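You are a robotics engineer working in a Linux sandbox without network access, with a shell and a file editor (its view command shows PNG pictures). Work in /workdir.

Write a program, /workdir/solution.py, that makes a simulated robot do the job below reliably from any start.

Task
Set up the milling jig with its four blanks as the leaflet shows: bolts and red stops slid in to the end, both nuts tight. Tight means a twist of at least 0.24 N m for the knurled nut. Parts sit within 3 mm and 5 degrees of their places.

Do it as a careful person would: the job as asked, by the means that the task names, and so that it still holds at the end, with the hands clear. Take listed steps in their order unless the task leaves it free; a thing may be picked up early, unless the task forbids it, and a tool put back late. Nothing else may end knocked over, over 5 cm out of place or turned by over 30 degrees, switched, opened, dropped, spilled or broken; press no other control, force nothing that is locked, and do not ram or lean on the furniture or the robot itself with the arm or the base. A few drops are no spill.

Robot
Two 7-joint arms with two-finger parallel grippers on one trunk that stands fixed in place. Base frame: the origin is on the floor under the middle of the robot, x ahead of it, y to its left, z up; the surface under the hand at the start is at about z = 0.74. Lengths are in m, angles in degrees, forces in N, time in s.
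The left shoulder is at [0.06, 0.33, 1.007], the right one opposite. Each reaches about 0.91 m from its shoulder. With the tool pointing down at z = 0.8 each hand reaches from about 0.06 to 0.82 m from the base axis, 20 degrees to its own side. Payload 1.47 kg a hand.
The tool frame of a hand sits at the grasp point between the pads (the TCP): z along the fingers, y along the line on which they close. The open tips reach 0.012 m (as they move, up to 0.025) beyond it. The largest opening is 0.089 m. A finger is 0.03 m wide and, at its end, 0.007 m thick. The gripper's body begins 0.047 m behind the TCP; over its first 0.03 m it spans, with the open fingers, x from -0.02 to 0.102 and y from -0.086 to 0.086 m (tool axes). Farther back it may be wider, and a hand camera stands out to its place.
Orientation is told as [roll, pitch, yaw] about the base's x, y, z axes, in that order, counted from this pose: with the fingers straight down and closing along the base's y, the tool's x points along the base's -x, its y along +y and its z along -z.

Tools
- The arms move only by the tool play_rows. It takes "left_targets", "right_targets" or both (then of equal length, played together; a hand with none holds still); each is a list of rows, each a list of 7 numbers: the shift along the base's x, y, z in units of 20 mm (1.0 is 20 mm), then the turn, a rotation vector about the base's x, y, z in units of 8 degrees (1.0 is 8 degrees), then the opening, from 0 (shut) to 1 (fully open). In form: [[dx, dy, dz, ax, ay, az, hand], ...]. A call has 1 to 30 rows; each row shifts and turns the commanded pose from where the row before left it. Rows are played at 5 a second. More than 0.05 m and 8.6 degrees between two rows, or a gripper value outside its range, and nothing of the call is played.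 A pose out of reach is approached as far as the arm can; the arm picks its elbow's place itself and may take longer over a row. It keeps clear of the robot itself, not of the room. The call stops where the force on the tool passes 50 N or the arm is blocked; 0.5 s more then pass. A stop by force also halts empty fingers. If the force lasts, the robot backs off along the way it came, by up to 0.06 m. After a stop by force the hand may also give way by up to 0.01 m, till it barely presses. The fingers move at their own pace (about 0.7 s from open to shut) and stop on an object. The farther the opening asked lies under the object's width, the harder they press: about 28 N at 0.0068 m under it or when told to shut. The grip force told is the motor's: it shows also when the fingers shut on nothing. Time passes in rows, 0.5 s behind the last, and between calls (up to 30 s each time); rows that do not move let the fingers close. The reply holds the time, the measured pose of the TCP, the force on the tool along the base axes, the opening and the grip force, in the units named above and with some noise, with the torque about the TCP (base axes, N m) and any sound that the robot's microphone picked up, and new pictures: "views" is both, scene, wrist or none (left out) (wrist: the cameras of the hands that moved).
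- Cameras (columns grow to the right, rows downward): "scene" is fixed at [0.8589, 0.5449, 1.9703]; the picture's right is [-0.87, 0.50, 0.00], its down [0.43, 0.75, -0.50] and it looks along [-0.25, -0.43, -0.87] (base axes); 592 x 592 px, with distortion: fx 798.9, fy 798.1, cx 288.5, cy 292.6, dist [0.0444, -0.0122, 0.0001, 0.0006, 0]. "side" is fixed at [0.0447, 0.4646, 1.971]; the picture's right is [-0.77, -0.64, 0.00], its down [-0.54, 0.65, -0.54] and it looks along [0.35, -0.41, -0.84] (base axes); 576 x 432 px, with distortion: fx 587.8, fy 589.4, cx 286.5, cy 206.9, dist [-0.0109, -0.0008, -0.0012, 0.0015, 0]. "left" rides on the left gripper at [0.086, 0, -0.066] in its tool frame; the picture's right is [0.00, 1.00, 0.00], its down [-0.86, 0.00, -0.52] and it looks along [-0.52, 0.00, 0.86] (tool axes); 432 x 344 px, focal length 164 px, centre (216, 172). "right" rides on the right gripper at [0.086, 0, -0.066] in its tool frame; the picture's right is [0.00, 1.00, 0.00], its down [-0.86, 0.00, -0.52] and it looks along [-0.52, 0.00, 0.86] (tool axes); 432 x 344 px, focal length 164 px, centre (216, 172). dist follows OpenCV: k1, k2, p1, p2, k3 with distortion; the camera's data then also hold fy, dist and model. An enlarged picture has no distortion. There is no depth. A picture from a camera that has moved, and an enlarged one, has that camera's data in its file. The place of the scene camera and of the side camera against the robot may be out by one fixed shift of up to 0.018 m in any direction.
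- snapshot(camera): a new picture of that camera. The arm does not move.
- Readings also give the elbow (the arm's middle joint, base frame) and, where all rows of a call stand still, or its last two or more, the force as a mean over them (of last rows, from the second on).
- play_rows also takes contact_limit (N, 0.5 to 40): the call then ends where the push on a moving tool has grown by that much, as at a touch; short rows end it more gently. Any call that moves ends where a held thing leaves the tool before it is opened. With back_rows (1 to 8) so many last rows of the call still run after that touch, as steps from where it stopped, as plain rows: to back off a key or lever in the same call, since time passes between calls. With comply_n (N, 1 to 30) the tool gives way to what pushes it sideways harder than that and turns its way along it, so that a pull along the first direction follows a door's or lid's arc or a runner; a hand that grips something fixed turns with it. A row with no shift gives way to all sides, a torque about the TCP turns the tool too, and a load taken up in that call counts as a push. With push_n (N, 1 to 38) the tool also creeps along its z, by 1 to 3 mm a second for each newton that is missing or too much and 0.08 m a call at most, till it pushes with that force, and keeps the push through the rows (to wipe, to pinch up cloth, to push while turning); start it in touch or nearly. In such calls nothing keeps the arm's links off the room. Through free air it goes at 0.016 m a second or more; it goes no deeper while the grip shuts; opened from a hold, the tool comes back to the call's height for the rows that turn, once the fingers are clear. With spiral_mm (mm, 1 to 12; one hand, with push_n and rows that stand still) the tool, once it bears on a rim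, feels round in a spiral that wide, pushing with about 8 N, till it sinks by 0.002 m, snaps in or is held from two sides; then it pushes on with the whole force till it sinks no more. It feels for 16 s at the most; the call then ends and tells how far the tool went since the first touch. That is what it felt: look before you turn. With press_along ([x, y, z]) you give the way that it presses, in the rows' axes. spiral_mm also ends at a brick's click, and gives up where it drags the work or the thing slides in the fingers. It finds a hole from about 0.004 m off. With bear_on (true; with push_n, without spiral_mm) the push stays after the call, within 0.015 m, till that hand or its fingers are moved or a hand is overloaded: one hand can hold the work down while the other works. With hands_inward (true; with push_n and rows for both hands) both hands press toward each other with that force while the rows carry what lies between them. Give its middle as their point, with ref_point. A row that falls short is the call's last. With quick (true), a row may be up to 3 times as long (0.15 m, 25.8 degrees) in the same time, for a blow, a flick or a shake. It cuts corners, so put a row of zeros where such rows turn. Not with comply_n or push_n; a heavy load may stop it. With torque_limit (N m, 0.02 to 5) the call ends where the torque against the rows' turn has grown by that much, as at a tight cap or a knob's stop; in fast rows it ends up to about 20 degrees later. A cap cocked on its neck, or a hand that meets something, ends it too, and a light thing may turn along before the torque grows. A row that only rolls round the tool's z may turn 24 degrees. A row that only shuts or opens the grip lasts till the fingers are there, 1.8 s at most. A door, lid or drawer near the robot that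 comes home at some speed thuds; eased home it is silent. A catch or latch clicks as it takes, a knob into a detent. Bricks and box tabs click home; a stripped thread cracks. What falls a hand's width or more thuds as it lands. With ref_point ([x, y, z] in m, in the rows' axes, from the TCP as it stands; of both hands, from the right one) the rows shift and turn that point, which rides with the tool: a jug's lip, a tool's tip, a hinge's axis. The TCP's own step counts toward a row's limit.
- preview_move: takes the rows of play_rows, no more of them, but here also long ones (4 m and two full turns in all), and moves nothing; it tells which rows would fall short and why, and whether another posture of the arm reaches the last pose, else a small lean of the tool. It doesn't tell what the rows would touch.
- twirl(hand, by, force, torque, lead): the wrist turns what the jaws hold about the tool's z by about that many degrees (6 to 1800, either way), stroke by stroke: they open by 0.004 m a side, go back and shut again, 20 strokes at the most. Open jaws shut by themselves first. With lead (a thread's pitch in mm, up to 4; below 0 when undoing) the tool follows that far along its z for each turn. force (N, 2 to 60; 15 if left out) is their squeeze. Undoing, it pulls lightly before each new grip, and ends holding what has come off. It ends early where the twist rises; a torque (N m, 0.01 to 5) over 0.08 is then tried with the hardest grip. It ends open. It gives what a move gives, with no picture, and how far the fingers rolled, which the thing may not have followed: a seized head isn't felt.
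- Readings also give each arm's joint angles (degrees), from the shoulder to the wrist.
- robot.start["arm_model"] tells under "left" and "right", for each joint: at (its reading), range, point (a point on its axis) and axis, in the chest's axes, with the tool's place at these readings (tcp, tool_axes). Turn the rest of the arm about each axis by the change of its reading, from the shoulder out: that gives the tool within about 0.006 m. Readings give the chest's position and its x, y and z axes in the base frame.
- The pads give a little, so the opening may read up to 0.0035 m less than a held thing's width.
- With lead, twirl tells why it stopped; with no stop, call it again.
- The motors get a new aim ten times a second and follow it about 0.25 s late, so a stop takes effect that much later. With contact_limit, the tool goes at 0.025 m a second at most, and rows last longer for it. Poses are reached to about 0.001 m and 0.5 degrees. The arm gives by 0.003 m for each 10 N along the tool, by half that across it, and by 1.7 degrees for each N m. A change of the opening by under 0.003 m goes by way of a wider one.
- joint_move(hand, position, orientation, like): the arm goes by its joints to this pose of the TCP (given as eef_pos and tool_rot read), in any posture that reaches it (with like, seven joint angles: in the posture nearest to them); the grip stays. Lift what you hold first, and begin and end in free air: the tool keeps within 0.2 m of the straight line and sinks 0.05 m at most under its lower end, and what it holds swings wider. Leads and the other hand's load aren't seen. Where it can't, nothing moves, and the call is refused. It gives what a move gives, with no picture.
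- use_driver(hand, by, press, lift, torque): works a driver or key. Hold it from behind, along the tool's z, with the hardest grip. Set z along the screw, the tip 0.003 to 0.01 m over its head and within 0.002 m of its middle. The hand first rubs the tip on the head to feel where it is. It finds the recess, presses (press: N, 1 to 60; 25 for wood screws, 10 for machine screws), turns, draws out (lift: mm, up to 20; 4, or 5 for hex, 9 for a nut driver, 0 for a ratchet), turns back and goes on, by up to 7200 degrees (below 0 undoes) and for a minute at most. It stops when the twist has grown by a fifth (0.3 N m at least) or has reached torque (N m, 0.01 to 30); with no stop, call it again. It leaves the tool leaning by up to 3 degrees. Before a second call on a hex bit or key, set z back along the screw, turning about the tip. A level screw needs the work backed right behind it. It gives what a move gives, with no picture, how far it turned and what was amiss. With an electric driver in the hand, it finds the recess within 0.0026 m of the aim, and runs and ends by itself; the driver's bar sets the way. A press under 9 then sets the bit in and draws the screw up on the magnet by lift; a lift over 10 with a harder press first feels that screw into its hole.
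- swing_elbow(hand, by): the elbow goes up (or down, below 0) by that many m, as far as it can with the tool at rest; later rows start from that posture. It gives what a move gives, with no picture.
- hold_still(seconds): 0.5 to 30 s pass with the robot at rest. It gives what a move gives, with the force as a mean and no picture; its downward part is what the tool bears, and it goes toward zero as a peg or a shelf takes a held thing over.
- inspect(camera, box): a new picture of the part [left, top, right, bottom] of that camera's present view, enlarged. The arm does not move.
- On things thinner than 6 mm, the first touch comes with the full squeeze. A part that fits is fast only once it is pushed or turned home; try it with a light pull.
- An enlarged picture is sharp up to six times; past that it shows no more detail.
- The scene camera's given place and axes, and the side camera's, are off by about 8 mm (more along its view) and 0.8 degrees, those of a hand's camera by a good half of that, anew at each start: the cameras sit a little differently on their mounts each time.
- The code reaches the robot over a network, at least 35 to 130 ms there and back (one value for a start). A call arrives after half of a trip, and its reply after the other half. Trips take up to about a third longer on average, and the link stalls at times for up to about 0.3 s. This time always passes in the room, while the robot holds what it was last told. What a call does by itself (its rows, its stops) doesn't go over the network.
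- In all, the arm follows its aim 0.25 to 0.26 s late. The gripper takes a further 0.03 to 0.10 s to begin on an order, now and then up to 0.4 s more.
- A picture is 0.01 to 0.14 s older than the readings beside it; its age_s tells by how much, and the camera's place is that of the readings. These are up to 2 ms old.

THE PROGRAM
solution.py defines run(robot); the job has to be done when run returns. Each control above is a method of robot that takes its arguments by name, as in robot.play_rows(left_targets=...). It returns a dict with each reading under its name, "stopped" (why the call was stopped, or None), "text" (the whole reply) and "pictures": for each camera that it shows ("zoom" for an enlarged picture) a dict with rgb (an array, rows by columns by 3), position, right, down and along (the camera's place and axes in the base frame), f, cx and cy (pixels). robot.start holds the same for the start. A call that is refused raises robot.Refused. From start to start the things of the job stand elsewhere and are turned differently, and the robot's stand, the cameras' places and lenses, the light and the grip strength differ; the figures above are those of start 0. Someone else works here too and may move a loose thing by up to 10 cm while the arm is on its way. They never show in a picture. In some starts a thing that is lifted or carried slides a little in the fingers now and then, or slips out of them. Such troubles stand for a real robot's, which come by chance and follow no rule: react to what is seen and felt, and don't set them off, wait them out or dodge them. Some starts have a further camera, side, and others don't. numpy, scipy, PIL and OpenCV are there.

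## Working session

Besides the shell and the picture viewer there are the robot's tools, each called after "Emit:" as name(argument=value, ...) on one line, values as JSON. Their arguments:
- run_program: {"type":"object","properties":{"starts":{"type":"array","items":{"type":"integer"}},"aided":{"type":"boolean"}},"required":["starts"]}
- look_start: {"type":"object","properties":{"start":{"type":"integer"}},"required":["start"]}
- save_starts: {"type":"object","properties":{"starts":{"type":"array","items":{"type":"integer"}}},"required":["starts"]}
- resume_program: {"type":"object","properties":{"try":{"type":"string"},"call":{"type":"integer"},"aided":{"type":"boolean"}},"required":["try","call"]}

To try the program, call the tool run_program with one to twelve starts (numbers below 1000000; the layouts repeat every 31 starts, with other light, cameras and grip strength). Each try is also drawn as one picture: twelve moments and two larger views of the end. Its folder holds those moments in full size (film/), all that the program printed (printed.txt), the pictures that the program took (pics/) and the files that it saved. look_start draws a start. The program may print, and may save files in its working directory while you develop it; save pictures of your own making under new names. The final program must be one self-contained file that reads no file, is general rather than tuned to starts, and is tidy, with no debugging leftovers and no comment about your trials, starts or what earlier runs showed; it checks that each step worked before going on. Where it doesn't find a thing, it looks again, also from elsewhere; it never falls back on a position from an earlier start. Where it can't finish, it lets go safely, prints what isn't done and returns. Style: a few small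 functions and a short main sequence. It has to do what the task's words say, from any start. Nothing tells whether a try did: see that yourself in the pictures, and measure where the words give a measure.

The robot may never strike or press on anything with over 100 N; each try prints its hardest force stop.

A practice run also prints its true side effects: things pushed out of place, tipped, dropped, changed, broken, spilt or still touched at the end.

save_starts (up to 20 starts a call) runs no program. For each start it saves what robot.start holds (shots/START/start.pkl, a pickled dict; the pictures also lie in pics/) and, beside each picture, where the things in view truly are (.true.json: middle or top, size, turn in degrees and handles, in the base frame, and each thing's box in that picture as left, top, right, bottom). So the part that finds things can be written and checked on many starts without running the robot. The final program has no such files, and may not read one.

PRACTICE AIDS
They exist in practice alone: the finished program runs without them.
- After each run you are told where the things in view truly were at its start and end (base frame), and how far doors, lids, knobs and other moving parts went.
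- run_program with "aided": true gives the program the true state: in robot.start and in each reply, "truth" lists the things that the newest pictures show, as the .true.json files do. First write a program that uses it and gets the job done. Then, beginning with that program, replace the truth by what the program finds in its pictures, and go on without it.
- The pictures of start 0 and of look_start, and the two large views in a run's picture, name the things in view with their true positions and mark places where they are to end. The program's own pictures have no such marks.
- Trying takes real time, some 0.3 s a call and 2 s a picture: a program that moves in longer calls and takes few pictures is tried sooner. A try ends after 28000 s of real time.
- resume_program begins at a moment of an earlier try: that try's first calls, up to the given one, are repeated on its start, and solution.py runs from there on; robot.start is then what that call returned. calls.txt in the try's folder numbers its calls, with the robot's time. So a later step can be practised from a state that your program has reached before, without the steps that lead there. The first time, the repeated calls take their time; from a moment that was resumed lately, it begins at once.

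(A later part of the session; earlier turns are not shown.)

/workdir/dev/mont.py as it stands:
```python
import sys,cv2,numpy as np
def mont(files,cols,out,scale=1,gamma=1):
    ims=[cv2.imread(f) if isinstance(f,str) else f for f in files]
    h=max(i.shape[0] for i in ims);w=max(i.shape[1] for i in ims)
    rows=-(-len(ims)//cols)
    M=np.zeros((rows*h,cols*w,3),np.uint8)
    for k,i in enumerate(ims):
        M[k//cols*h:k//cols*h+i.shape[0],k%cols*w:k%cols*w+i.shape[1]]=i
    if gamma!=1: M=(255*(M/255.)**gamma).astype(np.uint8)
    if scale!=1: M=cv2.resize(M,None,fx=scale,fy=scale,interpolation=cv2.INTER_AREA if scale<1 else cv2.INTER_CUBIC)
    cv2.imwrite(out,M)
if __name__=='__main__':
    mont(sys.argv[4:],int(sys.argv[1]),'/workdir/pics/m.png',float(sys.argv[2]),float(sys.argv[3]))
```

```bash
cd /workdir/runs/006*; head -52 printed.txt
```

```text
jm 4.7 [0.4502, -0.3007, 1.0002] [-0.1, 0.0, -90.2] [7.3, -16.1, -2.6, 128.0, -0.8, 68.2, -84.8] 1.3049 None 3
.1533]
right_eef_pos: [0.4502, -0.3007, 1.0002]
right_tool_rot: [-0.1, 0.0, -90.2]
right_ft_force: [0.4, -0.5, -1.1]
right_moment: [0.02, 0.01, -0.01]
right_opening: 0.0889
right_grip_force: 0.1
right_joint angles: [7.3, -16.1, -2.6, 128.0, -0.8, 68.2, -84.8]
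right_elbow: [0.0279, -0.3354, 1.3049]
chest position: [0.0001, 0.0, 1.0069]
chest axes: [[1.0, 0.0, 0.0], [0.0, 1.0, 0.0], [0.0, 0.0, 1.0]]
((0.6, 0, 0.92), 0) 8.1 [0.6002, -0.0003, 0.9194] [-0.2, 0.0, -0.1] [22.4, 35.3, 12.9, 76.4, -8.1, 69.2, -144.0] 1.2156 None 5
((0.4, -0.45, 0.9), -200) 14.1 [0.3998, -0.4505, 0.8992] [-0.2, 0.1, 159.8] [-7.8, -16.3, -11.6, 145.3, -4.0, 50.6, 3.8] 1.3035 None 9
((0.62, 0, 0.92), -90) 17.9 [0.6203, 0.002, 0.9201] [0.0, 0.1, -90.0] [21.8, 39.8, 13.7, 69.1, -9.0, 72.0, -54.8] 1.1999 None 11
((0.33, -0.2, 0.9), -40) 20.8 [0.33, -0.2017, 0.9002] [0.1, -0.1, -40.0] [14.7, -30.1, 10.6, 156.0, 6.6, 53.7, -119.9] 1.2867 None 13
((0.62, 0, 0.92), -270) 28.2 [0.6194, 0.0025, 0.9209] [0.0, 0.2, 90.3] [24.1, 39.5, 10.4, 69.0, -7.1, 72.2, 124.0] 1.2025 None 18
((0.7, -0.4, 0.9), -300) 31.4 [0.6986, -0.4006, 0.8992] [0.1, -0.1, 60.2] [-5.2, 37.7, -1.7, 75.0, 1.2, 67.3, 112.8] 1.2063 None 19
((0.62, 0.05, 0.92), 0) 40.6 [0.62, 0.052, 0.919] [0.1, 0.1, 0.0] [11.6, 55.9, 49.0, 53.9, -38.8, 83.7, -130.5] 1.1424 None 24
((0.5, -0.5, 0.9), -100) 44.6 [0.4996, -0.5002, 0.9003] [-0.1, 0.1, -100.2] [-61.9, 6.5, 41.6, 122.6, -5.3, 52.8, -97.0] 1.2952 None 26
((0.4, 0, 0.9), -100) 48.2 [0.3991, 0.0007, 0.8993] [-0.1, 0.1, -100.2] [-64.4, -19.1, 104.3, 121.5, 22.7, 55.8, -52.4] 1.2779 None 29
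((0.5, -0.33, 0.9), -10) 51.6 [0.5008, -0.3318, 0.9013] [-0.2, 0.1, -10.1] [-46.1, -1.0, 45.8, 129.1, 0.7, 51.7, -170.6] 1.3015 None 31
((0.5, -0.33, 0.9), 15) 54.1 [0.4994, -0.3296, 0.9] [-0.1, -0.1, 14.7] [-88.7, 25.9, 94.2, 128.1, -31.0, 57.9, -171.1] 1.2697 None 33
((0.5, -0.33, 0.9), -90) 58.0 [0.4993, -0.3295, 0.8995] [-0.1, -0.1, -90.3] [-99.4, 4.4, 100.3, 129.5, -5.7, 51.6, -85.3] 1.3012 None 35
swing 58.9 [0.4993, -0.3294, 0.8996] [-0.1, -0.1, -90.2] [-99.4, 4.5, 100.2, 129.5, -5.7, 51.6, -85.3] 1.3012 None 36
0.0889
right_grip_force: 0.0
right_joint angles: [-99.4, 4.5, 100.2, 129.5, -5.7, 51.6, -85.3]
right_elbow: [0.1088, -0.3509, 1.3012]
right hand out of reach, approached as far as the arm can: row 1
chest position: [0.0001, 0.0, 1.0069]
chest axes: [[1.0, 0.0, 0.0], [0.0, 1.0, 0.0], [0.0, 0.0, 1.0]]
fast 60.5 [0.3495, -0.2987, 0.8501] [0.1, -0.1, -90.2] [-127.9, 35.3, 130.9, 160.0, -34.7, 50.4, -57.2] 1.2656 None 38
settle 61.3 [0.3496, -0.2992, 0.8496] [-0.2, -0.1, -90.2] [-127.7, 35.1, 130.6, 159.8, -34.5, 50.5, -57.4] 1.2667 None 38
settle 62.1 [0.3496, -0.2992, 0.8497] [-0.2, -0.1, -90.2] [-127.7, 35.1, 130.6, 159.8, -34.5, 50.5, -57.4] 1.2647 None 39
settle 62.9 [0.3496, -0.2992, 0.8497] [-0.2, -0.1, -90.2] [-127.7, 35.1, 130.7, 159.8, -34.5, 50.5, -57.4] 1.265 None 39
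step 0.0002 63.7 [0.3496, -0.2992, 0.8497] [-0.2, -0.1, -90.2] [-127.7, 35.1, 130.6, 159.8, -34.5, 50.5, -57.4] 1.2647 None 40
step 0.0002 64.5 [0.35, -0.2987, 0.8501] [-0.2, -0.1, -90.2] [-127.5, 35.0, 130.6, 159.7, -34.5, 50.6, -57.4] 1.262 None 41
step 0.0005 65.3 [0.3513, -0.2987, 0.8513] [-0.2, -0.1, -90.2] [-127.3, 34.9, 130.6, 159.4, -34.3, 50.7, -57.4] 1.2677 None 42
step -0.0002 66.1 [0.351, -0.2995, 0.851] [-0.2, -0.1, -90.2] [-127.5, 35.1, 130.5, 159.5, -34.4, 50.7, -57.5] 1.2661 None 42
step -0.0005 66.9 [0.3498, -0.2991, 0.85] [-0.2, -0.1, -90.2] [-127.5, 35.1, 130.5, 159.7, -34.6, 50.5, -57.3] 1.2661 None 43
step 0.001 67.7 [0.3514, -0.2984, 0.8509] [-0.2, -0.1, -90.2] [-127.3, 35.0, 130.5, 159.4, -34.4, 50.7, -57.3] 1.2682 None 44
0 70.1 0.0 [0.3507, -0.2997, 0.7642] [0.6, -0.8, 0.9] stopped in row 1 (right hand): the force on the tool changed by as much as was asked; the commanded pose now lies on the row's line, as far along as the tool got
    [0.3506, -0.2998, 0.7642] [0.0, 0.9, 0.2] None
0.1 73.8 0.0078 [0.3504, -0.2997, 0.7652] [0.3, -0.2, 0.7] stopped in row 1 (right hand): the force on the tool changed by as much as was asked; the commanded pose now lies on the row's line, as far along as the tool got
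    [0.3503, -0.2998, 0.7652] [1.3, 0.0, 0.4] None
0.2 77.4 0.018 [0.3504, -0.3001, 0.7655] [0.0, -0.4, 1.6] stopped in row 1 (right hand): the force on the tool changed by as much as was asked; the commanded pose now lies on the row's line, as far along as the tool got
    [0.3503, -0.3001, 0.7655] [-0.8, -0.7, -0.3] None
0.3 81.2 0.0267 [0.3496, -0.3, 0.7651] [-0.2, 0.5, 1.2] stopped in row 1 (right hand): the force on the tool changed by as much as was asked; the commanded pose now lies on the row's line, as far along as the tool got
    [0.3496, -0.3, 0.7651] [-0.2, 0.5, 0.3] None
0.4 84.8 0.036 [0.3499, -0.3005, 0.7646] [0.2, 0.3, 0.7] stopped in row 1 (right hand): the force on the tool changed by as much as was asked; the commanded pose now lies on the row's line, as far along as the tool got
    [0.3499, -0.3006, 0.7646] [0.1, -0.1, 1.3] None
```

```bash
cd /workdir
cat > dev/t2.py <<'EOF'
import sys;sys.path.insert(0,'/workdir/dev')
from fit0 import *
from mont import mont
ims=[]
for i in (0,3,5,7,9,11):
  for h in('left','right'):
    p=pickle.load(open(f'/workdir/shots/{i}/start.pkl','rb'))['pictures'][h]
    I=cv2.GaussianBlur(p['rgb'].astype(np.float32),(0,0),.7)
    c=I/(I.sum(2,keepdims=True)+12)+4/(I.sum(2,keepdims=True)+12)
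    warm=c[...,0]-c[...,2]; green=c[...,1]-(c[...,0]+c[...,2])/2
    w=np.median(warm[:130]),np.median(green[:130])
    print(i,h,np.median(I[:130].reshape(-1,3),0),np.round(w,3), 'grip',warm[325:,150:280].mean().round(3))
    a=warm-w[0];b=green-w[1]
    v=np.stack([128-a*600,128+b*1500,128+a*600],-1).clip(0,255).astype(np.uint8)
    ims+=[p['rgb'][:260,:,::-1],v[:260]]
mont(ims,4,'/workdir/pics/m.png')
EOF
python3 dev/t2.py
```

```text
0 left [170.8538 143.3354 108.1382] [0.141 0.009] grip 0.003
0 right [111.7202  88.3864  61.9609] [0.179 0.007] grip 0.074
3 left [133.6726 112.1612  87.2349] [0.149 0.006] grip 0.038
3 right [136.296  109.6418  79.1865] [0.166 0.006] grip 0.02
5 left [138.5988 114.0408  82.5764] [0.16 0.01] grip 0.004
5 right [137.6156 113.1521  82.5539] [0.159 0.009] grip 0.022
7 left [146.2369 148.043  124.7457] [0.006 0.001] grip -0.023
7 right [150.7092 124.9361  95.1307] [0.146 0.005] grip 0.018
9 left [140.908  112.8207  82.332 ] [0.167 0.004] grip 0.048
9 right [143.8131 117.7507  90.3569] [0.145 0.003] grip 0.028
11 left [139.3925 118.512   94.7433] [0.122 0.004] grip -0.028
11 right [124.1029 101.4606  79.2628] [ 0.139 -0.   ] grip 0.003
```

View /workdir/pics/m.png

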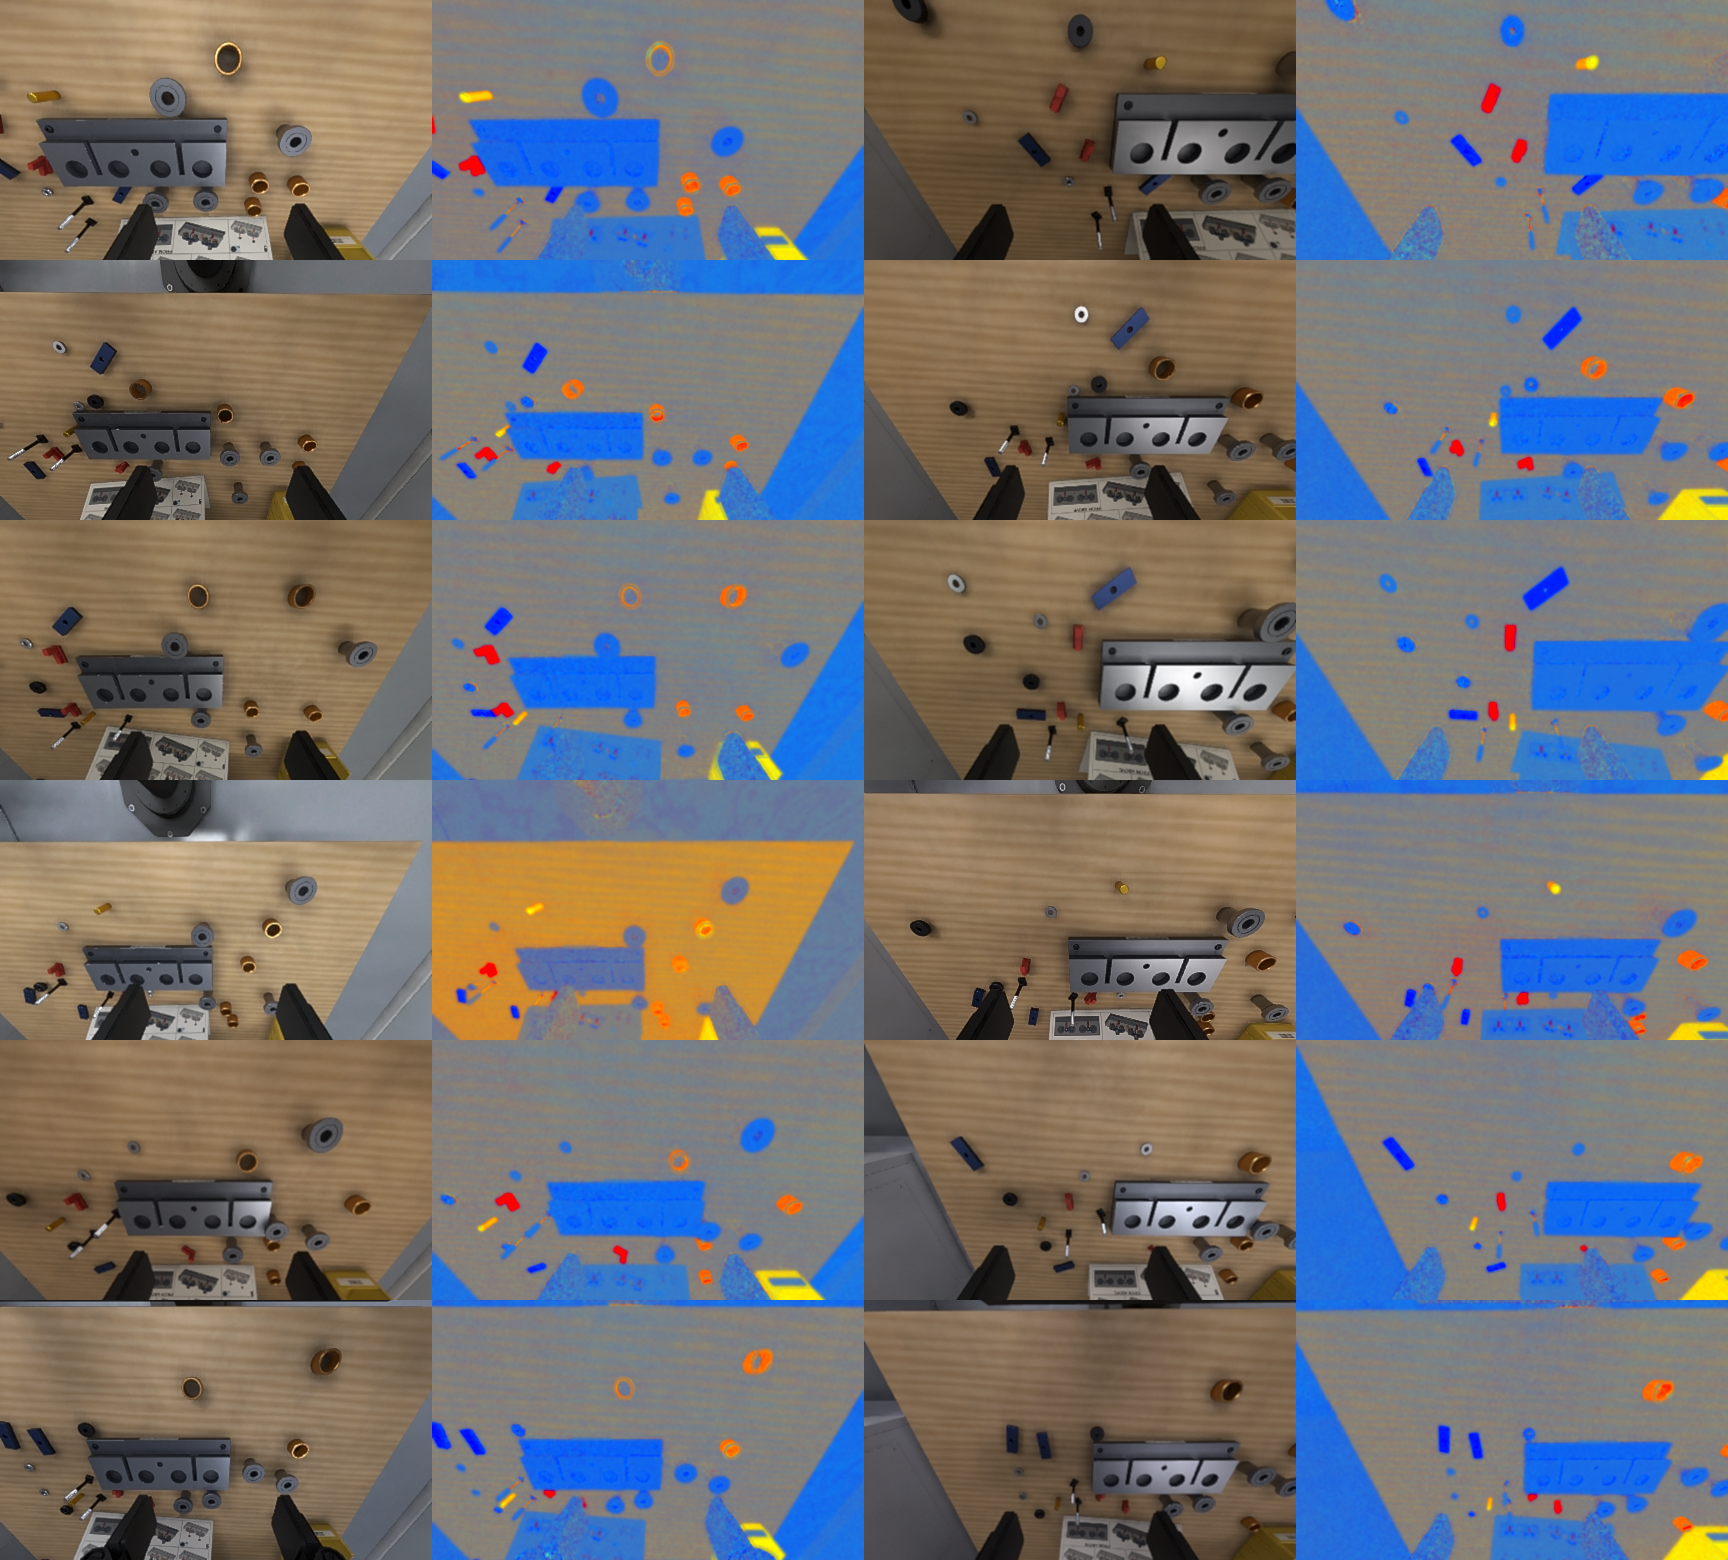

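```bash
mkdir -p /workdir/src; cd /workdir; cat > src/a_shapes.py <<'EOF'
"""Set up the milling jig: bolts, stops, pin, liners, blanks, clamps, washers and nuts.

Everything is found with the two hand cameras, by fitting the edges of known shapes.
Poses are 4 x 4 matrices, lengths are in m and angles in degrees.
"""
from dataclasses import dataclass
from functools import cache, cached_property
from itertools import product

import cv2
import numpy as np
from numpy.linalg import inv, norm
from scipy.ndimage import map_coordinates, maximum_filter
from scipy.spatial.transform import Rotation

TABLE = 0.74
DOWN = np.diag([-1.0, 1.0, -1.0, 1.0])


# ---------------------------------------------------------------- poses

def at(x=0.0, y=0.0, z=0.0, yaw=0.0, pitch=0.0, roll=0.0):
    pose = np.eye(4)
    pose[:3, :3] = Rotation.from_euler("xyz", [roll, pitch, yaw], degrees=True).as_matrix()
    pose[:3, 3] = x, y, z
    return pose


def angles(pose):
    """Yaw, pitch and roll."""
    return Rotation.from_matrix(pose[:3, :3]).as_euler("xyz", degrees=True)[::-1]


def apply(pose, points):
    return np.asarray(points) @ pose[:3, :3].T + pose[:3, 3]


def twisted(pose, twist):
    """The pose after a small shift and turn (radians) along the base axes, about its own origin."""
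    result = pose.copy()
    result[:3, :3] = Rotation.from_rotvec(twist[3:]).as_matrix() @ pose[:3, :3]
    result[:3, 3] += twist[:3]
    return result


def apart(a, b):
    """Distance between two poses, seen from above."""
    return norm(a[:2, 3] - b[:2, 3])


def tilt(pose):
    """Angle between a pose's z and the vertical."""
    return np.degrees(np.arccos(np.clip(pose[2, 2], -1, 1)))


def ramp(value, low, high):
    return np.clip((value - low) / (high - low), 0, 1)


# ---------------------------------------------------------------- shapes

def segment(a, b):
    """Rows of point and direction along a straight edge."""
    a, b = np.array(a, float), np.array(b, float)
    count = int(np.clip(norm(b - a) / 0.0015, 3, 60))
    points = a + np.outer((np.arange(count) + 0.5) / count, b - a)
    return np.hstack([points, np.tile((b - a) / norm(b - a), (count, 1))])


def circle(radius, z, x=0.0, y=0.0):
    """Rows of point and direction along a level circle."""
    turn = np.linspace(0, 2 * np.pi, int(np.clip(radius * 4000, 24, 72)), endpoint=False)
    c, s, zero = np.cos(turn), np.sin(turn), 0 * turn
    return np.c_[x + radius * c, y + radius * s, z + zero, -s, c, zero]


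def spaced(low, high, step):
    return np.linspace(low, high, int(np.ceil((high - low) / step)) + 1)


class Box:
    def __init__(self, x, y, z):
        self.low, self.high = np.array([x, y, z], float).T

    @cached_property
    def wire(self):
        corners = list(product(*zip(self.low, self.high)))
        return np.vstack([segment(corners[i], corners[i | bit])
                          for i in range(8) for bit in (1, 2, 4) if not i & bit])

    def edges(self, eye):
        return self.wire

    def crossing(self, points, rays, inset):
        ends = np.stack([(self.low + inset - points) / rays, (self.high - inset - points) / rays])
        return ends.min(0).max(1), ends.max(0).min(1)

    def skin(self, step):
        grid = np.array(list(product(*(spaced(a, b, step) for a, b in zip(self.low, self.high)))))
        return grid[((grid == self.low) | (grid == self.high)).any(1)]


class Cylinder:
    def __init__(self, radius, z):
        self.radius, self.z = radius, np.array(z, float)
        self.rims = [circle(radius, height) for height in z]

    def edges(self, eye):
        half = np.arccos(min(1.0, self.radius / (norm(eye[:2]) + 1e-9)))
        turns = np.arctan2(eye[1], eye[0]) + np.array([-half, half])
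        sides = self.radius * np.c_[np.cos(turns), np.sin(turns)]
        return np.vstack(self.rims + [segment([*xy, self.z[0]], [*xy, self.z[1]]) for xy in sides])

    def crossing(self, points, rays, inset):
        a, b = (rays[:, :2] ** 2).sum(1), (points[:, :2] * rays[:, :2]).sum(1)
        c = (points[:, :2] ** 2).sum(1) - (self.radius - inset) ** 2
        root = np.sqrt(np.maximum(b * b - a * c, 0))
        ends = ((self.z + [inset, -inset])[:, None] - points[:, 2]) / rays[:, 2]
        return np.maximum((-b - root) / a, ends.min(0)), np.minimum((root - b) / a, ends.max(0))

    def skin(self, step):
        rings = [(self.radius, z) for z in spaced(*self.z, step)]
        rings += product(spaced(0, self.radius, step)[:-1], self.z)
        return np.array([(r * np.cos(t), r * np.sin(t), z) for r, z in rings
                         for t in spaced(0, 2 * np.pi, step / max(r, 1e-6))])


def hidden(solids, points, eye, inset):
    """Which points the solids hide from the eye."""
    result = np.zeros(len(points), bool)
    for solid in solids:
        enter, leave = solid.crossing(points, eye - points + 1e-9, inset)
        result |= np.minimum(leave, 1) > np.maximum(enter, 0) + 1e-9
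    return result


@dataclass(eq=False)
class Shape:
    name: str
    colour: str
    solids: list
    marks: list = ()        # further edges: bores and chamfers
    period: int = 0         # it looks the same after this turn about z; 0 if it is round
    count: int = 0
    grip: float = 0.0       # height of the fingertips over its foot when held
    widths: tuple = ()      # its width there: along y, then along x

    def edges(self, eye):
        """The edges that can be seen from a point of the shape's own frame."""
        edges = np.vstack([solid.edges(eye) for solid in self.solids] + list(self.marks))
        return edges[~hidden(self.solids, edges[:, :3], eye, 0.0002)]

    @cache
    def skin(self, step=0.006):
        return np.vstack([solid.skin(step) for solid in self.solids])

    @cached_property
    def height(self):
        return self.skin()[:, 2].max()


def both(half):
    return -half, half


BOLT = Shape("bolt", "metal",
             [Box(both(0.0137), both(0.0097), (0.0003, 0.0092)), Cylinder(0.0055, (0.009, 0.0215)),
              Cylinder(0.005, (0.0215, 0.099))],
             [circle(0.004, 0.1)], period=180, count=2, grip=0.037, widths=(0.01,))
STOP = Shape("stop", "red",
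             [Box(both(0.0222), both(0.0097), (0.0003, 0.008)),
              Box((-0.0065, 0.0222), both(0.0054), (0.008, 0.0197)),
              Box((-0.0222, -0.0065), both(0.0054), (0.008, 0.0397))],
             period=360, count=2, grip=0.023, widths=(0.0114, 0.016))
PIN = Shape("pin", "yellow", [Cylinder(0.0079, (0.0008, 0.049))], [circle(0.0068, 0.05)],
            count=1, grip=0.027, widths=(0.016,))
LINER = Shape("liner", "bronze", [Cylinder(0.0219, (0.0008, 0.033))],
              [circle(0.0208, 0.034), circle(0.0185, 0.034), circle(0.01735, 0.0328)],
              count=4, grip=0.0225, widths=(0.044,))
BLANK = Shape("blank", "metal", [Cylinder(0.0169, (0.0008, 0.05)), Cylinder(0.0289, (0.0505, 0.061))],
              [circle(0.028, 0.062), circle(0.0109, 0.062), circle(0.01, 0.061)],
              count=4, grip=0.044, widths=(0.058,))
CLAMP = Shape("clamp", "blue", [Box(both(0.0358), both(0.0128), (0.0002, 0.0139))], [circle(0.0058, 0.014)],
              period=180, count=2, grip=0.002, widths=(0.026, 0.072))
WASHER = Shape("washer", "metal", [Cylinder(0.0124, (0.0004, 0.0075))],
               [circle(0.0119, 0.008), circle(0.0058, 0.008)], count=2, grip=0.0015, widths=(0.025,))
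NUT = Shape("nut", "metal", [Cylinder(0.009, (0.0005, 0.0095)), Cylinder(0.0182, (0.0095, 0.0193))],
            [circle(0.0173, 0.02), circle(0.0061, 0.02)], count=2, grip=0.006, widths=(0.036,))
PARTS = BOLT, STOP, PIN, LINER, BLANK, CLAMP, WASHER, NUT

# The jig's frame: on the table under the middle of the row of bores, x along the slots.
APRON, PLATE, MOUTH = 0.02, 0.04, -0.06
BORES, SLOTS, PIN_HOLE = (-0.135, -0.045, 0.045, 0.135), (-0.09, 0.09), -0.04


def plate_edges():
    corners = [(MOUTH, -0.185)]
    for y in SLOTS:
        corners += [(MOUTH, y - 0.00635), (0.0142, y - 0.00635), (0.0142, y + 0.00635), (MOUTH, y + 0.00635)]
    corners += [(MOUTH, 0.185), (0.045, 0.185), (0.045, -0.185), corners[0]]
    return ([segment((*a, PLATE), (*b, PLATE)) for a, b in zip(corners, corners[1:])]
            + [circle(0.02224, PLATE, 0, y) for y in BORES] + [circle(0.0081, PLATE, PIN_HOLE)])


JIG = Shape("jig", "metal", [Box((-0.1, 0.045), both(0.186), (0, APRON)),
                             Box((MOUTH, 0.045), both(0.185), (APRON, PLATE))])
JIG_TOP = Shape("jig", "metal", [], plate_edges(), period=360)


def tip_depth(opening):
    """How far the fingertips reach beyond the TCP; they swing on links."""
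    return 0.0252 - 0.0547 + np.sqrt(0.0547 ** 2 - (opening / 2 - 0.009) ** 2)


def finger(opening):
    """Boxes around the finger on the tool's +y side."""
    y, tip = opening / 2, tip_depth(opening)
    return [Box(both(0.015), (y, y + 0.007), (tip - 0.018, tip)),
            Box(both(0.015), (y, y + 0.012), (tip - 0.04, tip - 0.018)),
            Box(both(0.02), (y, y + 0.02), (tip - 0.056, tip - 0.04)),
            Box(both(0.02), (y, max(0.056, y + 0.042)), (-0.08, tip - 0.056))]


PALM = Box(both(0.02), (0, 0.05), (-0.08, -0.047))
HAND = [PALM, Box((-0.075, 0.05), (0, 0.065), (-0.32, -0.078)),
        Box((0.066, 0.104), (0, 0.022), (-0.09, -0.046)), Box((0.02, 0.09), (0, 0.015), (-0.16, -0.07))]
EOF
cat > src/b_vision.py <<'EOF'


# ---------------------------------------------------------------- pictures

SLIDE = np.eye(6)[[0, 1]]
SLIDE_AND_TURN = np.eye(6)[[0, 1, 5]]


class View:
    """A picture of a hand camera, with the hand's state at that moment."""

    def __init__(self, arm, picture, wide):
        self.arm, self.rgb, self.f = arm, picture["rgb"], picture["f"]
        self.centre = np.array([picture["cx"], picture["cy"]]) - 0.5
        self.told = np.eye(4)
        axes = np.c_[picture["right"], picture["down"], picture["along"]]
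        self.told[:3] = np.c_[Rotation.from_matrix(axes).as_matrix(), picture["position"]]
        self.tool_in_camera = inv(at(*arm.shift) @ self.told) @ arm.pose
        self.fingers = finger(arm.opening) + [PALM]
        smooth = cv2.GaussianBlur(self.rgb.astype(np.float32), (0, 0), 0.7)
        if wide:
            arm.wood = wood_colour(smooth, arm.wood)
        self.image = smooth / arm.wood
        self.fields = {}

    @property
    def pose(self):
        return at(*self.arm.shift) @ self.told @ self.arm.mount

    def project(self, points):
        """Pixels of points, and how they move (column, row) for each m along the base axes."""
        pose = self.pose
        local = (points - pose[:3, 3]) @ pose[:3, :3]
        depth = np.maximum(local[:, 2:], 1e-3)
        flat = local[:, :2] / depth
        slope = (pose[:3, :2].T - flat[:, :, None] * pose[:3, 2]) * (self.f / depth)[:, :, None]
        return flat * self.f + self.centre, slope

    def behind_fingers(self, points):
        to_tool = inv(at(*self.arm.shift) @ self.told @ self.tool_in_camera)
        local, eye = apply(to_tool, points), apply(to_tool, self.pose[:3, 3])
        local[:, 1] = abs(local[:, 1])
        return hidden(self.fingers, local, eye * [1, 0, 1], -0.0008)

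    def edges(self, shape, pose, others=()):
        """A shape's edges in view: points, pixels, normals, and the pixels' slopes."""
        eye = self.pose[:3, 3]
        edges = shape.edges(apply(inv(pose), eye))
        points = apply(pose, edges[:, :3])
        pixels, slope = self.project(points)
        along = np.einsum("nij,nj->ni", slope, edges[:, 3:] @ pose[:3, :3].T)
        normals = along[:, ::-1] * [1, -1] / (norm(along, axis=1)[:, None] + 1e-9)
        seen = ((pixels > 3) & (pixels < np.array(self.rgb.shape[1::-1]) - 4)).all(1)
        seen &= norm(along, axis=1) > 0.25 * norm(slope[:, 0], axis=1)
        seen &= ~self.behind_fingers(points)
        for other in others:
            back = inv(other.pose)
            seen &= ~hidden(other.shape.solids, apply(back, points), apply(back, eye), -0.001)
        return points[seen], pixels[seen], normals[seen], slope[seen]

    @cached_property
    def shade(self):
        return np.log(self.image + 0.3)

    def field(self, blur):
        """Edge strength (0 to 1) and doubled edge angle at each pixel, as one complex number."""
        blur = 2 ** np.round(np.log2(max(blur, 0.5)) * 2) ** 1 if False else round(max(blur, 0.5) * 2) / 2
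        if blur not in self.fields:
            gx, gy = (cv2.Sobel(self.shade, -1, *order, scale=1 / 8) for order in ((1, 0), (0, 1)))
            strength = (gx * gx + gy * gy).sum(2) + 0.03 ** 2
            pair = np.dstack([(gx * gx - gy * gy).sum(2), 2 * (gx * gy).sum(2)]) / strength[..., None]
            pair = cv2.GaussianBlur(pair, (0, 0), blur)
            self.fields[blur] = pair[..., 0] + 1j * pair[..., 1]
        return self.fields[blur]

    def nearest_edges(self, pixels, normals, reach):
        """How far along each normal the picture has an edge, and whether it has one."""
        steps = np.arange(-reach - 1, reach + 1.1, 0.5)
        spots = pixels[:, None, None] + normals[:, None, None] * steps[:, None, None]
        spots = spots + (normals[:, ::-1] * [1, -1])[:, None, None] * np.array([-1, 0, 1])[:, None]
        where = spots[..., 1], spots[..., 0]
        profile = np.dstack([map_coordinates(self.shade[..., c], where, order=1, mode="nearest").mean(2)
                             for c in range(3)])
        strength, steps = norm(profile[:, 2:] - profile[:, :-2], axis=2), steps[1:-1]
        a, b, c = strength[:, :-2], strength[:, 1:-1], strength[:, 2:]
        merit = np.where((b >= a) & (b >= c) & (b > 0.02), b ** 0.5 * np.exp(-(steps[1:-1] / reach) ** 2), 0)
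        best = np.arange(len(pixels)), merit.argmax(1)
        fine = 0.25 * (a - c)[best] / np.minimum((a - 2 * b + c)[best], -1e-9)
        return steps[1:-1][best[1]] + np.clip(fine, -0.25, 0.25), merit[best] > 0

    @cached_property
    def colours(self):
        """For each colour, how much each pixel has it (0 to 1), beside whether the pixel shows the table."""
        r, g, b = self.shade.transpose(2, 0, 1)
        warm, green, light = r - b, g - (r + b) / 2, self.image.mean(2)
        blue, red = ramp(-warm, 0.55, 0.75), ramp(-green, 0.1, 0.2)
        shares = {"blue": blue, "red": red, "yellow": ramp(green, 0.06, 0.14),
                  "bronze": ramp(warm, 0.06, 0.2) * (1 - red),
                  "metal": np.maximum(ramp(-warm, 0.12, 0.26), ramp(-light, -0.45, -0.3)) * (1 - blue) * (1 - red)}
        rows, columns = np.mgrid[:light.shape[0]:4, :light.shape[1]:4]
        rays = np.c_[(np.c_[columns.ravel(), rows.ravel()] - self.centre) / self.f, np.ones(rows.size)]
        covered = self.behind_fingers(apply(self.pose, rays)).reshape(rows.shape).astype(np.float32)
        free = 1 - cv2.resize(cv2.dilate(covered, np.ones((3, 3))), light.shape[::-1])
        return {name: np.dstack([share * free, free]).astype(np.float32) for name, share in shares.items()}


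def wood_colour(image, before):
    """The table's colour in a picture, or the earlier one where too little of the table shows."""
    pixels = image[:200:3, ::3].reshape(-1, 3)
    r, g, b = (pixels / (pixels.sum(1, keepdims=True) + 1)).T
    wood = (abs(r - b - 0.17) < 0.09) & (abs(g - (r + b) / 2) < 0.03) & (pixels.sum(1) > 90)
    return np.median(pixels[wood], axis=0) if wood.mean() > 0.1 else before


def robust_solve(slopes, misses, scale, damping):
    """Least squares in which misses well beyond the scale count less and less."""
    step = np.zeros(slopes.shape[1])
    for _ in range(8):
        weighted = slopes.T / (1 + ((misses - slopes @ step) / scale) ** 2)
        step = np.linalg.solve(weighted @ slopes + np.diag(damping), weighted @ misses)
    return step


def edge_misses(view, shape, pose, reach, others=()):
    """Points of a shape's edges, how their pixels move across the edge, and the pixels they miss it by."""
    points, pixels, normals, slope = view.edges(shape, pose, others)
    misses, found = view.nearest_edges(pixels, normals, reach)
    return points[found], np.einsum("ni,nij->nj", normals, slope)[found], misses[found]


def twist_slopes(points, gradients, centre):
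    return np.hstack([gradients, np.cross(points - centre, gradients)])


def refine(views, shape, pose, freedom, others=(), reaches=(5, 3, 2, 2)):
    """Move a pose within the given twists till the shape's edges lie on those of the pictures."""
    for reach in reaches:
        points, gradients, misses = (np.concatenate(column) for column in
                                     zip(*(edge_misses(view, shape, pose, reach, others) for view in views)))
        slopes = twist_slopes(points, gradients, pose[:3, 3]) @ freedom.T
        damping = 100 + 1e5 * (freedom[:, :3] ** 2).sum(1)
        pose = twisted(pose, robust_solve(slopes, misses, reach / 4, damping) @ freedom)
    return pose


def agreement(views, shape, pose, shifts, blur, others=()):
    """For each shift of the pose: how well the pictures' edges agree with the shape's (0 to 1)."""
    total, count = np.zeros(len(shifts)), 0
    for view in views:
        points, pixels, normals, slope = view.edges(shape, pose, others)
        if len(points) == 0:
            continue
        field = view.field(blur * view.f / norm(pose[:3, 3] - view.told[:3, 3]))
        columns, rows = np.rint(pixels[:, :, None] + slope @ shifts.T).astype(int).transpose(1, 0, 2)
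        values = field[rows.clip(0, field.shape[0] - 1), columns.clip(0, field.shape[1] - 1)]
        total += (((normals[:, 0] - 1j * normals[:, 1]) ** 2) @ values).real
        count += len(points)
    return total / (count + 20)


def quality(views, shape, pose, others=()):
    return agreement(views, shape, pose, np.zeros((1, 3)), 0, others)[0]


def search(views, shape, poses, axes, span, step, others=()):
    """The best few of these poses, each shifted by up to the span along the two axes."""
    grid = np.array(list(product(spaced(-span, span, step), repeat=2))) @ axes
    scores = np.array([agreement(views, shape, pose, grid, step / 2, others) for pose in poses])
    return [at(*grid[scores[i].argmax()]) @ poses[i] for i in np.argsort(-scores.max(1))[:3]]


def locate(views, shape, guess, span, turns=(0,), others=(), step=0.001):
    """The pose of a thing that rests near the guess, and the quality of that fit."""
    poses = [twisted(guess, np.radians([0, 0, 0, 0, 0, turn])) for turn in turns]
    freedom = SLIDE_AND_TURN if shape.period or tilt(guess) > 20 else SLIDE
    fits = [refine(views, shape, pose, freedom, others)
            for pose in search(views, shape, poses, SLIDE[:, :3], span, step, others)]
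    return max(((pose, quality(views, shape, pose, others)) for pose in fits), key=lambda fit: fit[1])


def calibrate(arm, views, jig):
    """Find how the camera sits on its mount, and how the arm's frame is shifted against the jig's pose."""
    for reach in (12, 10, 8, 6, 4, 3, 2, 2):
        slopes, all_misses = [], []
        for view in views:
            points, gradients, misses = edge_misses(view, JIG_TOP, jig, reach)
            camera = view.pose
            mount = twist_slopes(points, gradients, camera[:3, 3]) @ np.kron(np.eye(2), camera[:3, :3])
            slopes.append(np.c_[-mount, -gradients, twist_slopes(points, gradients, jig[:3, 3])[:, 5]])
            all_misses.append(misses)
        damping = [1e5] * 3 + [1e4] * 3 + [1e5] * 3 + [1e3]
        step = robust_solve(np.vstack(slopes), np.concatenate(all_misses), reach / 4, damping)
        arm.mount = arm.mount @ twisted(np.eye(4), step[:6])
        arm.shift = arm.shift + step[6:9]
        jig = twisted(jig, np.r_[np.zeros(5), step[9]])
    return jig


# ---------------------------------------------------------------- the table seen from above

CELL, CORNER, CELLS = 0.002, np.array([0.15, -0.8]), (480, 800)


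def layer(views, colour, z):
    """How much of a colour the pictures show at each cell of the level plane at this height."""
    total = 0
    for view in views:
        camera = view.pose
        plane = np.c_[[0, CELL, 0], [CELL, 0, 0], np.r_[CORNER, z] - camera[:3, 3]]
        lens = np.array([[view.f, 0, view.centre[0]], [0, view.f, view.centre[1]], [0, 0, 1]])
        total = total + cv2.warpPerspective(view.colours[colour], lens @ camera[:3, :3].T @ plane, CELLS[::-1],
                                            flags=cv2.INTER_LINEAR | cv2.WARP_INVERSE_MAP)
    return total[..., 0] / (total[..., 1] + 0.05)


def stencil(points, rim):
    """A filter that answers 1 where a colour fills the outline of these points and no more."""
    half = int(abs(points[:, :2]).max() / CELL) + rim + 2
    inside = np.zeros((2 * half + 1,) * 2, np.uint8)
    inside[tuple(np.rint(points[:, :2] / CELL).astype(int).T + half)] = 1
    inside = cv2.morphologyEx(inside, cv2.MORPH_CLOSE, np.ones((5, 5), np.uint8))
    disc = cv2.getStructuringElement(cv2.MORPH_ELLIPSE, (2 * rim + 1,) * 2)
    around = cv2.dilate(inside, disc) - inside
    return (inside / inside.sum() - around / around.sum()).astype(np.float32)


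def blobs(shares, points, turns, rim, count):
    """The places (x, y, turn, score) where the outline of these points best fits a layer."""
    scores = np.array([cv2.filter2D(shares, -1, stencil(apply(at(yaw=turn), points), rim)) for turn in turns])
    best = scores.max(0)
    peaks = np.argwhere((best == maximum_filter(best, 11)) & (best > 0.1))
    peaks = peaks[np.argsort(-best[tuple(peaks.T)])[:count]]
    return [(*(CORNER + CELL * peak), turns[scores[:, peak[0], peak[1]].argmax()], best[tuple(peak)])
            for peak in peaks]
EOF
sed -i 's/blur = 2 \*\* np.round.*/blur = round(max(blur, 0.5) * 2) \/ 2/' src/b_vision.py
cat > src/c_arm.py <<'EOF'


# ---------------------------------------------------------------- arms

FULL_OPENING = 0.089
LENS = at(0.0865, 0, -0.0668, yaw=90) @ at(roll=-31.13)


class Trouble(Exception):
    """A step went wrong; it may be tried again."""


def tool_at(x, y, z, yaw, lean=0.0):
    return at(x, y, z, yaw, lean) @ DOWN


def raised(pose, by):
    return at(z=by) @ pose


def eased(count):
    """Shares of a way after each of so many rows, gentle at both ends."""
    speed = np.minimum(1, np.minimum(np.arange(count) + 0.7, np.arange(count)[::-1] + 0.6) / 1.7)
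    return np.cumsum(speed) / speed.sum()


class Arm:
    def __init__(self, robot, name):
        self.robot, self.name, self.side = robot, name, 1 if name == "left" else -1
        self.shoulder = np.array([0.06, 0.33 * self.side, 1.007])
        self.reply = robot.start
        self.asked = self.opening
        self.mount, self.shift = np.eye(4), np.zeros(3)
        self.wood = np.array([140, 115, 85], np.float32)

    def read(self, key):
        return np.array(self.reply[f"{self.name}_{key}"])

    @property
    def pose(self):
        return at(*self.read("eef_pos") + self.shift, *self.read("tool_rot")[::-1]) @ DOWN

    @property
    def opening(self):
        return float(self.read("opening"))

    def bearing(self, pose):
        x, y = pose[:2, 3] - self.shoulder[:2]
        return np.degrees(np.arctan2(y, x))

    def winding(self, pose):
        """The hand's turn against the arm; the wrist's stops are near 0 and 360."""
        return (angles(pose @ DOWN)[0] - self.bearing(pose)) % 360

    def slack(self, pose):
        """How much farther the arm could stretch at this pose; below 0 if it doesn't get there."""
        axis = pose[:3, 2]
        hub = pose[:3, 3] - 0.247 * axis - self.shoulder
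        stretch = np.hypot(hub @ axis, norm(np.cross(hub, axis)) - 0.076)
        return min(0.645 - stretch, stretch - 0.15) if 8 < self.winding(pose) < 352 else -1.0

    def way(self, start, end):
        """The poses after each row of a straight move that keeps the wrist within its stops."""
        first, last = (np.r_[pose[:3, 3], angles(pose @ DOWN)] for pose in (start, end))
        change = last - first
        change[3:] = (change[3:] + 180) % 360 - 180
        if abs(change[3]) > 12 or apart(start, end) > 0.08:
            change[3] = self.winding(end) - self.winding(start) + self.bearing(end) - self.bearing(start)
        count = 1
        while (np.diff(eased(count), prepend=0).max() * max(norm(change[:3]) / 0.045, norm(change[3:]) / 8.3) > 1):
            count += 1
        return [at(*first + share * change) @ DOWN for share in eased(count)]

    def play(self, rows, **options):
        """Play rows; the answer is why they were stopped, or None."""
        for first in range(0, len(rows), 30):
            self.reply = self.robot.play_rows(**{f"{self.name}_targets": rows[first:first + 30]}, **options)
            if self.reply["stopped"]:
                break
        return self.reply["stopped"]

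    def still(self, count):
        return [[0.0] * 6 + [min(1.0, self.asked / FULL_OPENING)]] * count

    def rows(self, *poses):
        rows, last = [], self.pose
        for goal in poses:
            for pose in self.way(last, goal):
                turn = Rotation.from_matrix((pose @ inv(last))[:3, :3]).as_rotvec(degrees=True)
                rows.append([*((pose - last)[:3, 3] / 0.02).tolist(), *(turn / 8).tolist(), self.still(1)[0][6]])
                last = pose
        return rows

    def move(self, *poses):
        """Move through free air."""
        stopped = self.play(self.rows(*poses) + self.still(1))
        if stopped:
            raise Trouble(f"the {self.name} arm was stopped: {stopped}")

    def feel(self, pose, force):
        """Move slowly; the answer is whether the tool touched something on the way."""
        return self.play(self.rows(pose), contact_limit=force) is not None

    def settle(self, pose, within=0.0003):
        for _ in range(4):
            if norm((pose - self.pose)[:3, 3]) + 0.03 * norm((pose - self.pose)[:3, :3]) < within + 0.0001:
                break
            self.move(pose)

    def grip(self, opening):
        self.asked = opening
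        self.play(self.still(1))

    def straighten_elbow(self):
        """Bring the elbow back over the line from shoulder to hand, with the hand where it is."""
        joints, pose = self.read("joint angles"), self.pose
        like = [-self.side * self.bearing(pose), joints[1] * np.cos(np.radians(joints[2])), 0, joints[3], 0,
                joints[5], self.side * (self.winding(pose) - 180)]
        self.reply = self.robot.joint_move(hand=self.name, position=self.read("eef_pos").tolist(),
                                           orientation=self.read("tool_rot").tolist(),
                                           like=[float(angle) for angle in like])

    def look(self):
        return View(self, self.robot.snapshot(camera=self.name)["pictures"][self.name], wide=True)

    def look_at(self, point, radius):
        """An enlarged picture of a ball around this point."""
        x, y, depth = apply(inv(self.pose @ LENS), point)
        size = np.array([216, 172])
        half = size * np.clip(163.5 * radius * norm([x, y, depth]) / depth ** 2 / 172, 1 / 6, 1)
        middle = np.clip(size + 163.5 * np.array([x, y]) / depth, half, 2 * size - half)
        box = [int(round(value)) for value in (*middle - half, *middle + half)]
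        return View(self, self.robot.inspect(camera=self.name, box=box)["pictures"]["zoom"], wide=False)


def aimed(point, yaw, lean, distance):
    """The tool pose from which the camera looks straight at a point."""
    pose = tool_at(0, 0, 0, yaw, lean)
    return at(*point - apply(pose @ LENS, [0, 0, distance])) @ pose
EOF
cat > dev/mainsurvey.py <<'EOF'

import pickle
def run(robot):
    arms=[Arm(robot,n) for n in('left','right')]
    V={'start':[View(a,robot.start['pictures'][a.name],True) for a in arms]}
    x,y,yaw,sc=blobs(layer(V['start'],'metal',TABLE+.035),JIG.skin(),range(-10,11,5),8,1)[0]
    print('jig',x,y,yaw,sc); jig=at(x,y,TABLE,yaw)
    def park(a): a.move(tool_at(.36,a.side*.56,1.02,a.side*90))
    park(arms[1])
    for a in arms:
        s=a.side; V[a.name]=[];V['cal'+a.name]=[]
        for yaw,dx,ys in((90,.03,(.05,.28,.5)),(270,-.13,(.5,.28,.05))):
            for yy in ys:
                a.move(tool_at(min(x,.59)+dx,s*yy,1.01,s*yaw)); V[a.name].append(a.look()); print(a.reply['clock'],a.read('eef_pos'),a.read('tool_rot'),a.read('joint angles'))
        for yaw,lean,d in((270,0,.2),(180,15,.2),(90,0,.2),(20,-15,.24)):
            P=apply(jig,[-.01,s*.08,PLATE]); T=aimed(P,s*yaw,lean,d); a.move(T); a.move(T); V['cal'+a.name].append(a.look_at(P,.09)); print(a.reply['clock'],a.slack(T),a.read('eef_pos'),a.read('tool_rot'),a.read('joint angles'))
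        a.move(raised(a.pose,.08)); park(a)
    for a in arms: a.robot=None; a.reply=None
    for vs in V.values():
        for v in vs:
            for k in('image','shade','colours'): v.__dict__.pop(k,None)
    import sys
    pickle.dump(({k:[dict(arm=v.arm.name,rgb=v.rgb,f=v.f,centre=v.centre,told=v.told,tool_in_camera=v.tool_in_camera) for v in vs] for k,vs in V.items()},jig),open('views.pkl','wb'))
EOF
cat src/a_shapes.py src/b_vision.py src/c_arm.py dev/mainsurvey.py > solution.py
cat > dev/t3.py <<'EOF'
import pickle,time,types
exec(open('/workdir/solution.py').read())
print(LENS.round(3))
for i in range(12):
    robot=types.SimpleNamespace(start=pickle.load(open(f'/workdir/shots/{i}/start.pkl','rb')))
    arms=[Arm(robot,n) for n in('left','right')];t=time.time()
    V=[View(a,robot.start['pictures'][a.name],True) for a in arms]
    b=blobs(layer(V,'metal',TABLE+.035),JIG.skin(),range(-10,11,5),8,2)
    x,y,yaw,sc=b[0]
    T,q=locate(V,JIG_TOP,at(x,y,TABLE,yaw),.02,(-4,-2,0,2,4),step=.003)
    print(i,np.round(b,3).tolist(),T[:2,3].round(4),angles(T)[0].round(1),round(q,2),round(time.time()-t,1))
EOF
python3 dev/t3.py
```

```text
[[ 0.    -0.856 -0.517  0.086]
 [ 1.     0.     0.     0.   ]
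 [ 0.    -0.517  0.856 -0.067]
 [ 0.     0.     0.     1.   ]]
0 [[0.536, -0.048, 0.0, 0.657], [0.786, 0.112, 0.0, 0.453]] [ 0.5369 -0.0469] 0.0 0.76 1.7
1 [[0.578, 0.052, 5.0, 0.581], [1.102, -0.32, 0.0, 0.438]] [0.5786 0.0507] 0.3 0.66 1.5
2 [[0.588, 0.094, 0.0, 0.639], [0.832, 0.036, -10.0, 0.408]] [0.5886 0.1031] 0.2 0.6 1.5
3 [[0.59, -0.144, 0.0, 0.587], [0.818, -0.158, 5.0, 0.412]] [ 0.589  -0.1474] -0.0 0.85 1.8
4 [[0.626, -0.05, 0.0, 0.578], [0.264, 0.306, 5.0, 0.488]] [ 0.6296 -0.0517] 0.1 0.64 1.4
5 [[0.54, -0.098, 0.0, 0.612], [1.004, -0.796, 10.0, 0.348]] [ 0.5403 -0.0992] 0.7 0.8 1.4
6 [[0.542, -0.048, 0.0, 0.689], [0.542, -0.148, 0.0, 0.418]] [ 0.5412 -0.0494] 0.0 0.86 1.6
7 [[0.63, 0.048, -5.0, 0.532], [0.27, 0.022, -5.0, 0.466]] [0.6396 0.0486] 0.3 0.73 1.7
8 [[0.586, 0.048, 0.0, 0.595], [0.59, 0.136, -5.0, 0.433]] [0.5897 0.048 ] 0.0 0.74 1.5
9 [[0.58, 0.102, 5.0, 0.526], [0.582, 0.068, 5.0, 0.47]] [0.5878 0.1037] 0.1 0.83 1.7
10 [[0.592, 0.002, 0.0, 0.592], [0.842, 0.798, 0.0, 0.508]] [0.5914 0.0021] -0.3 0.86 1.3
11 [[0.532, -0.046, 0.0, 0.626], [0.786, -0.1, -5.0, 0.395]] [ 0.5318 -0.0445] 0.3 0.55 1.5
```

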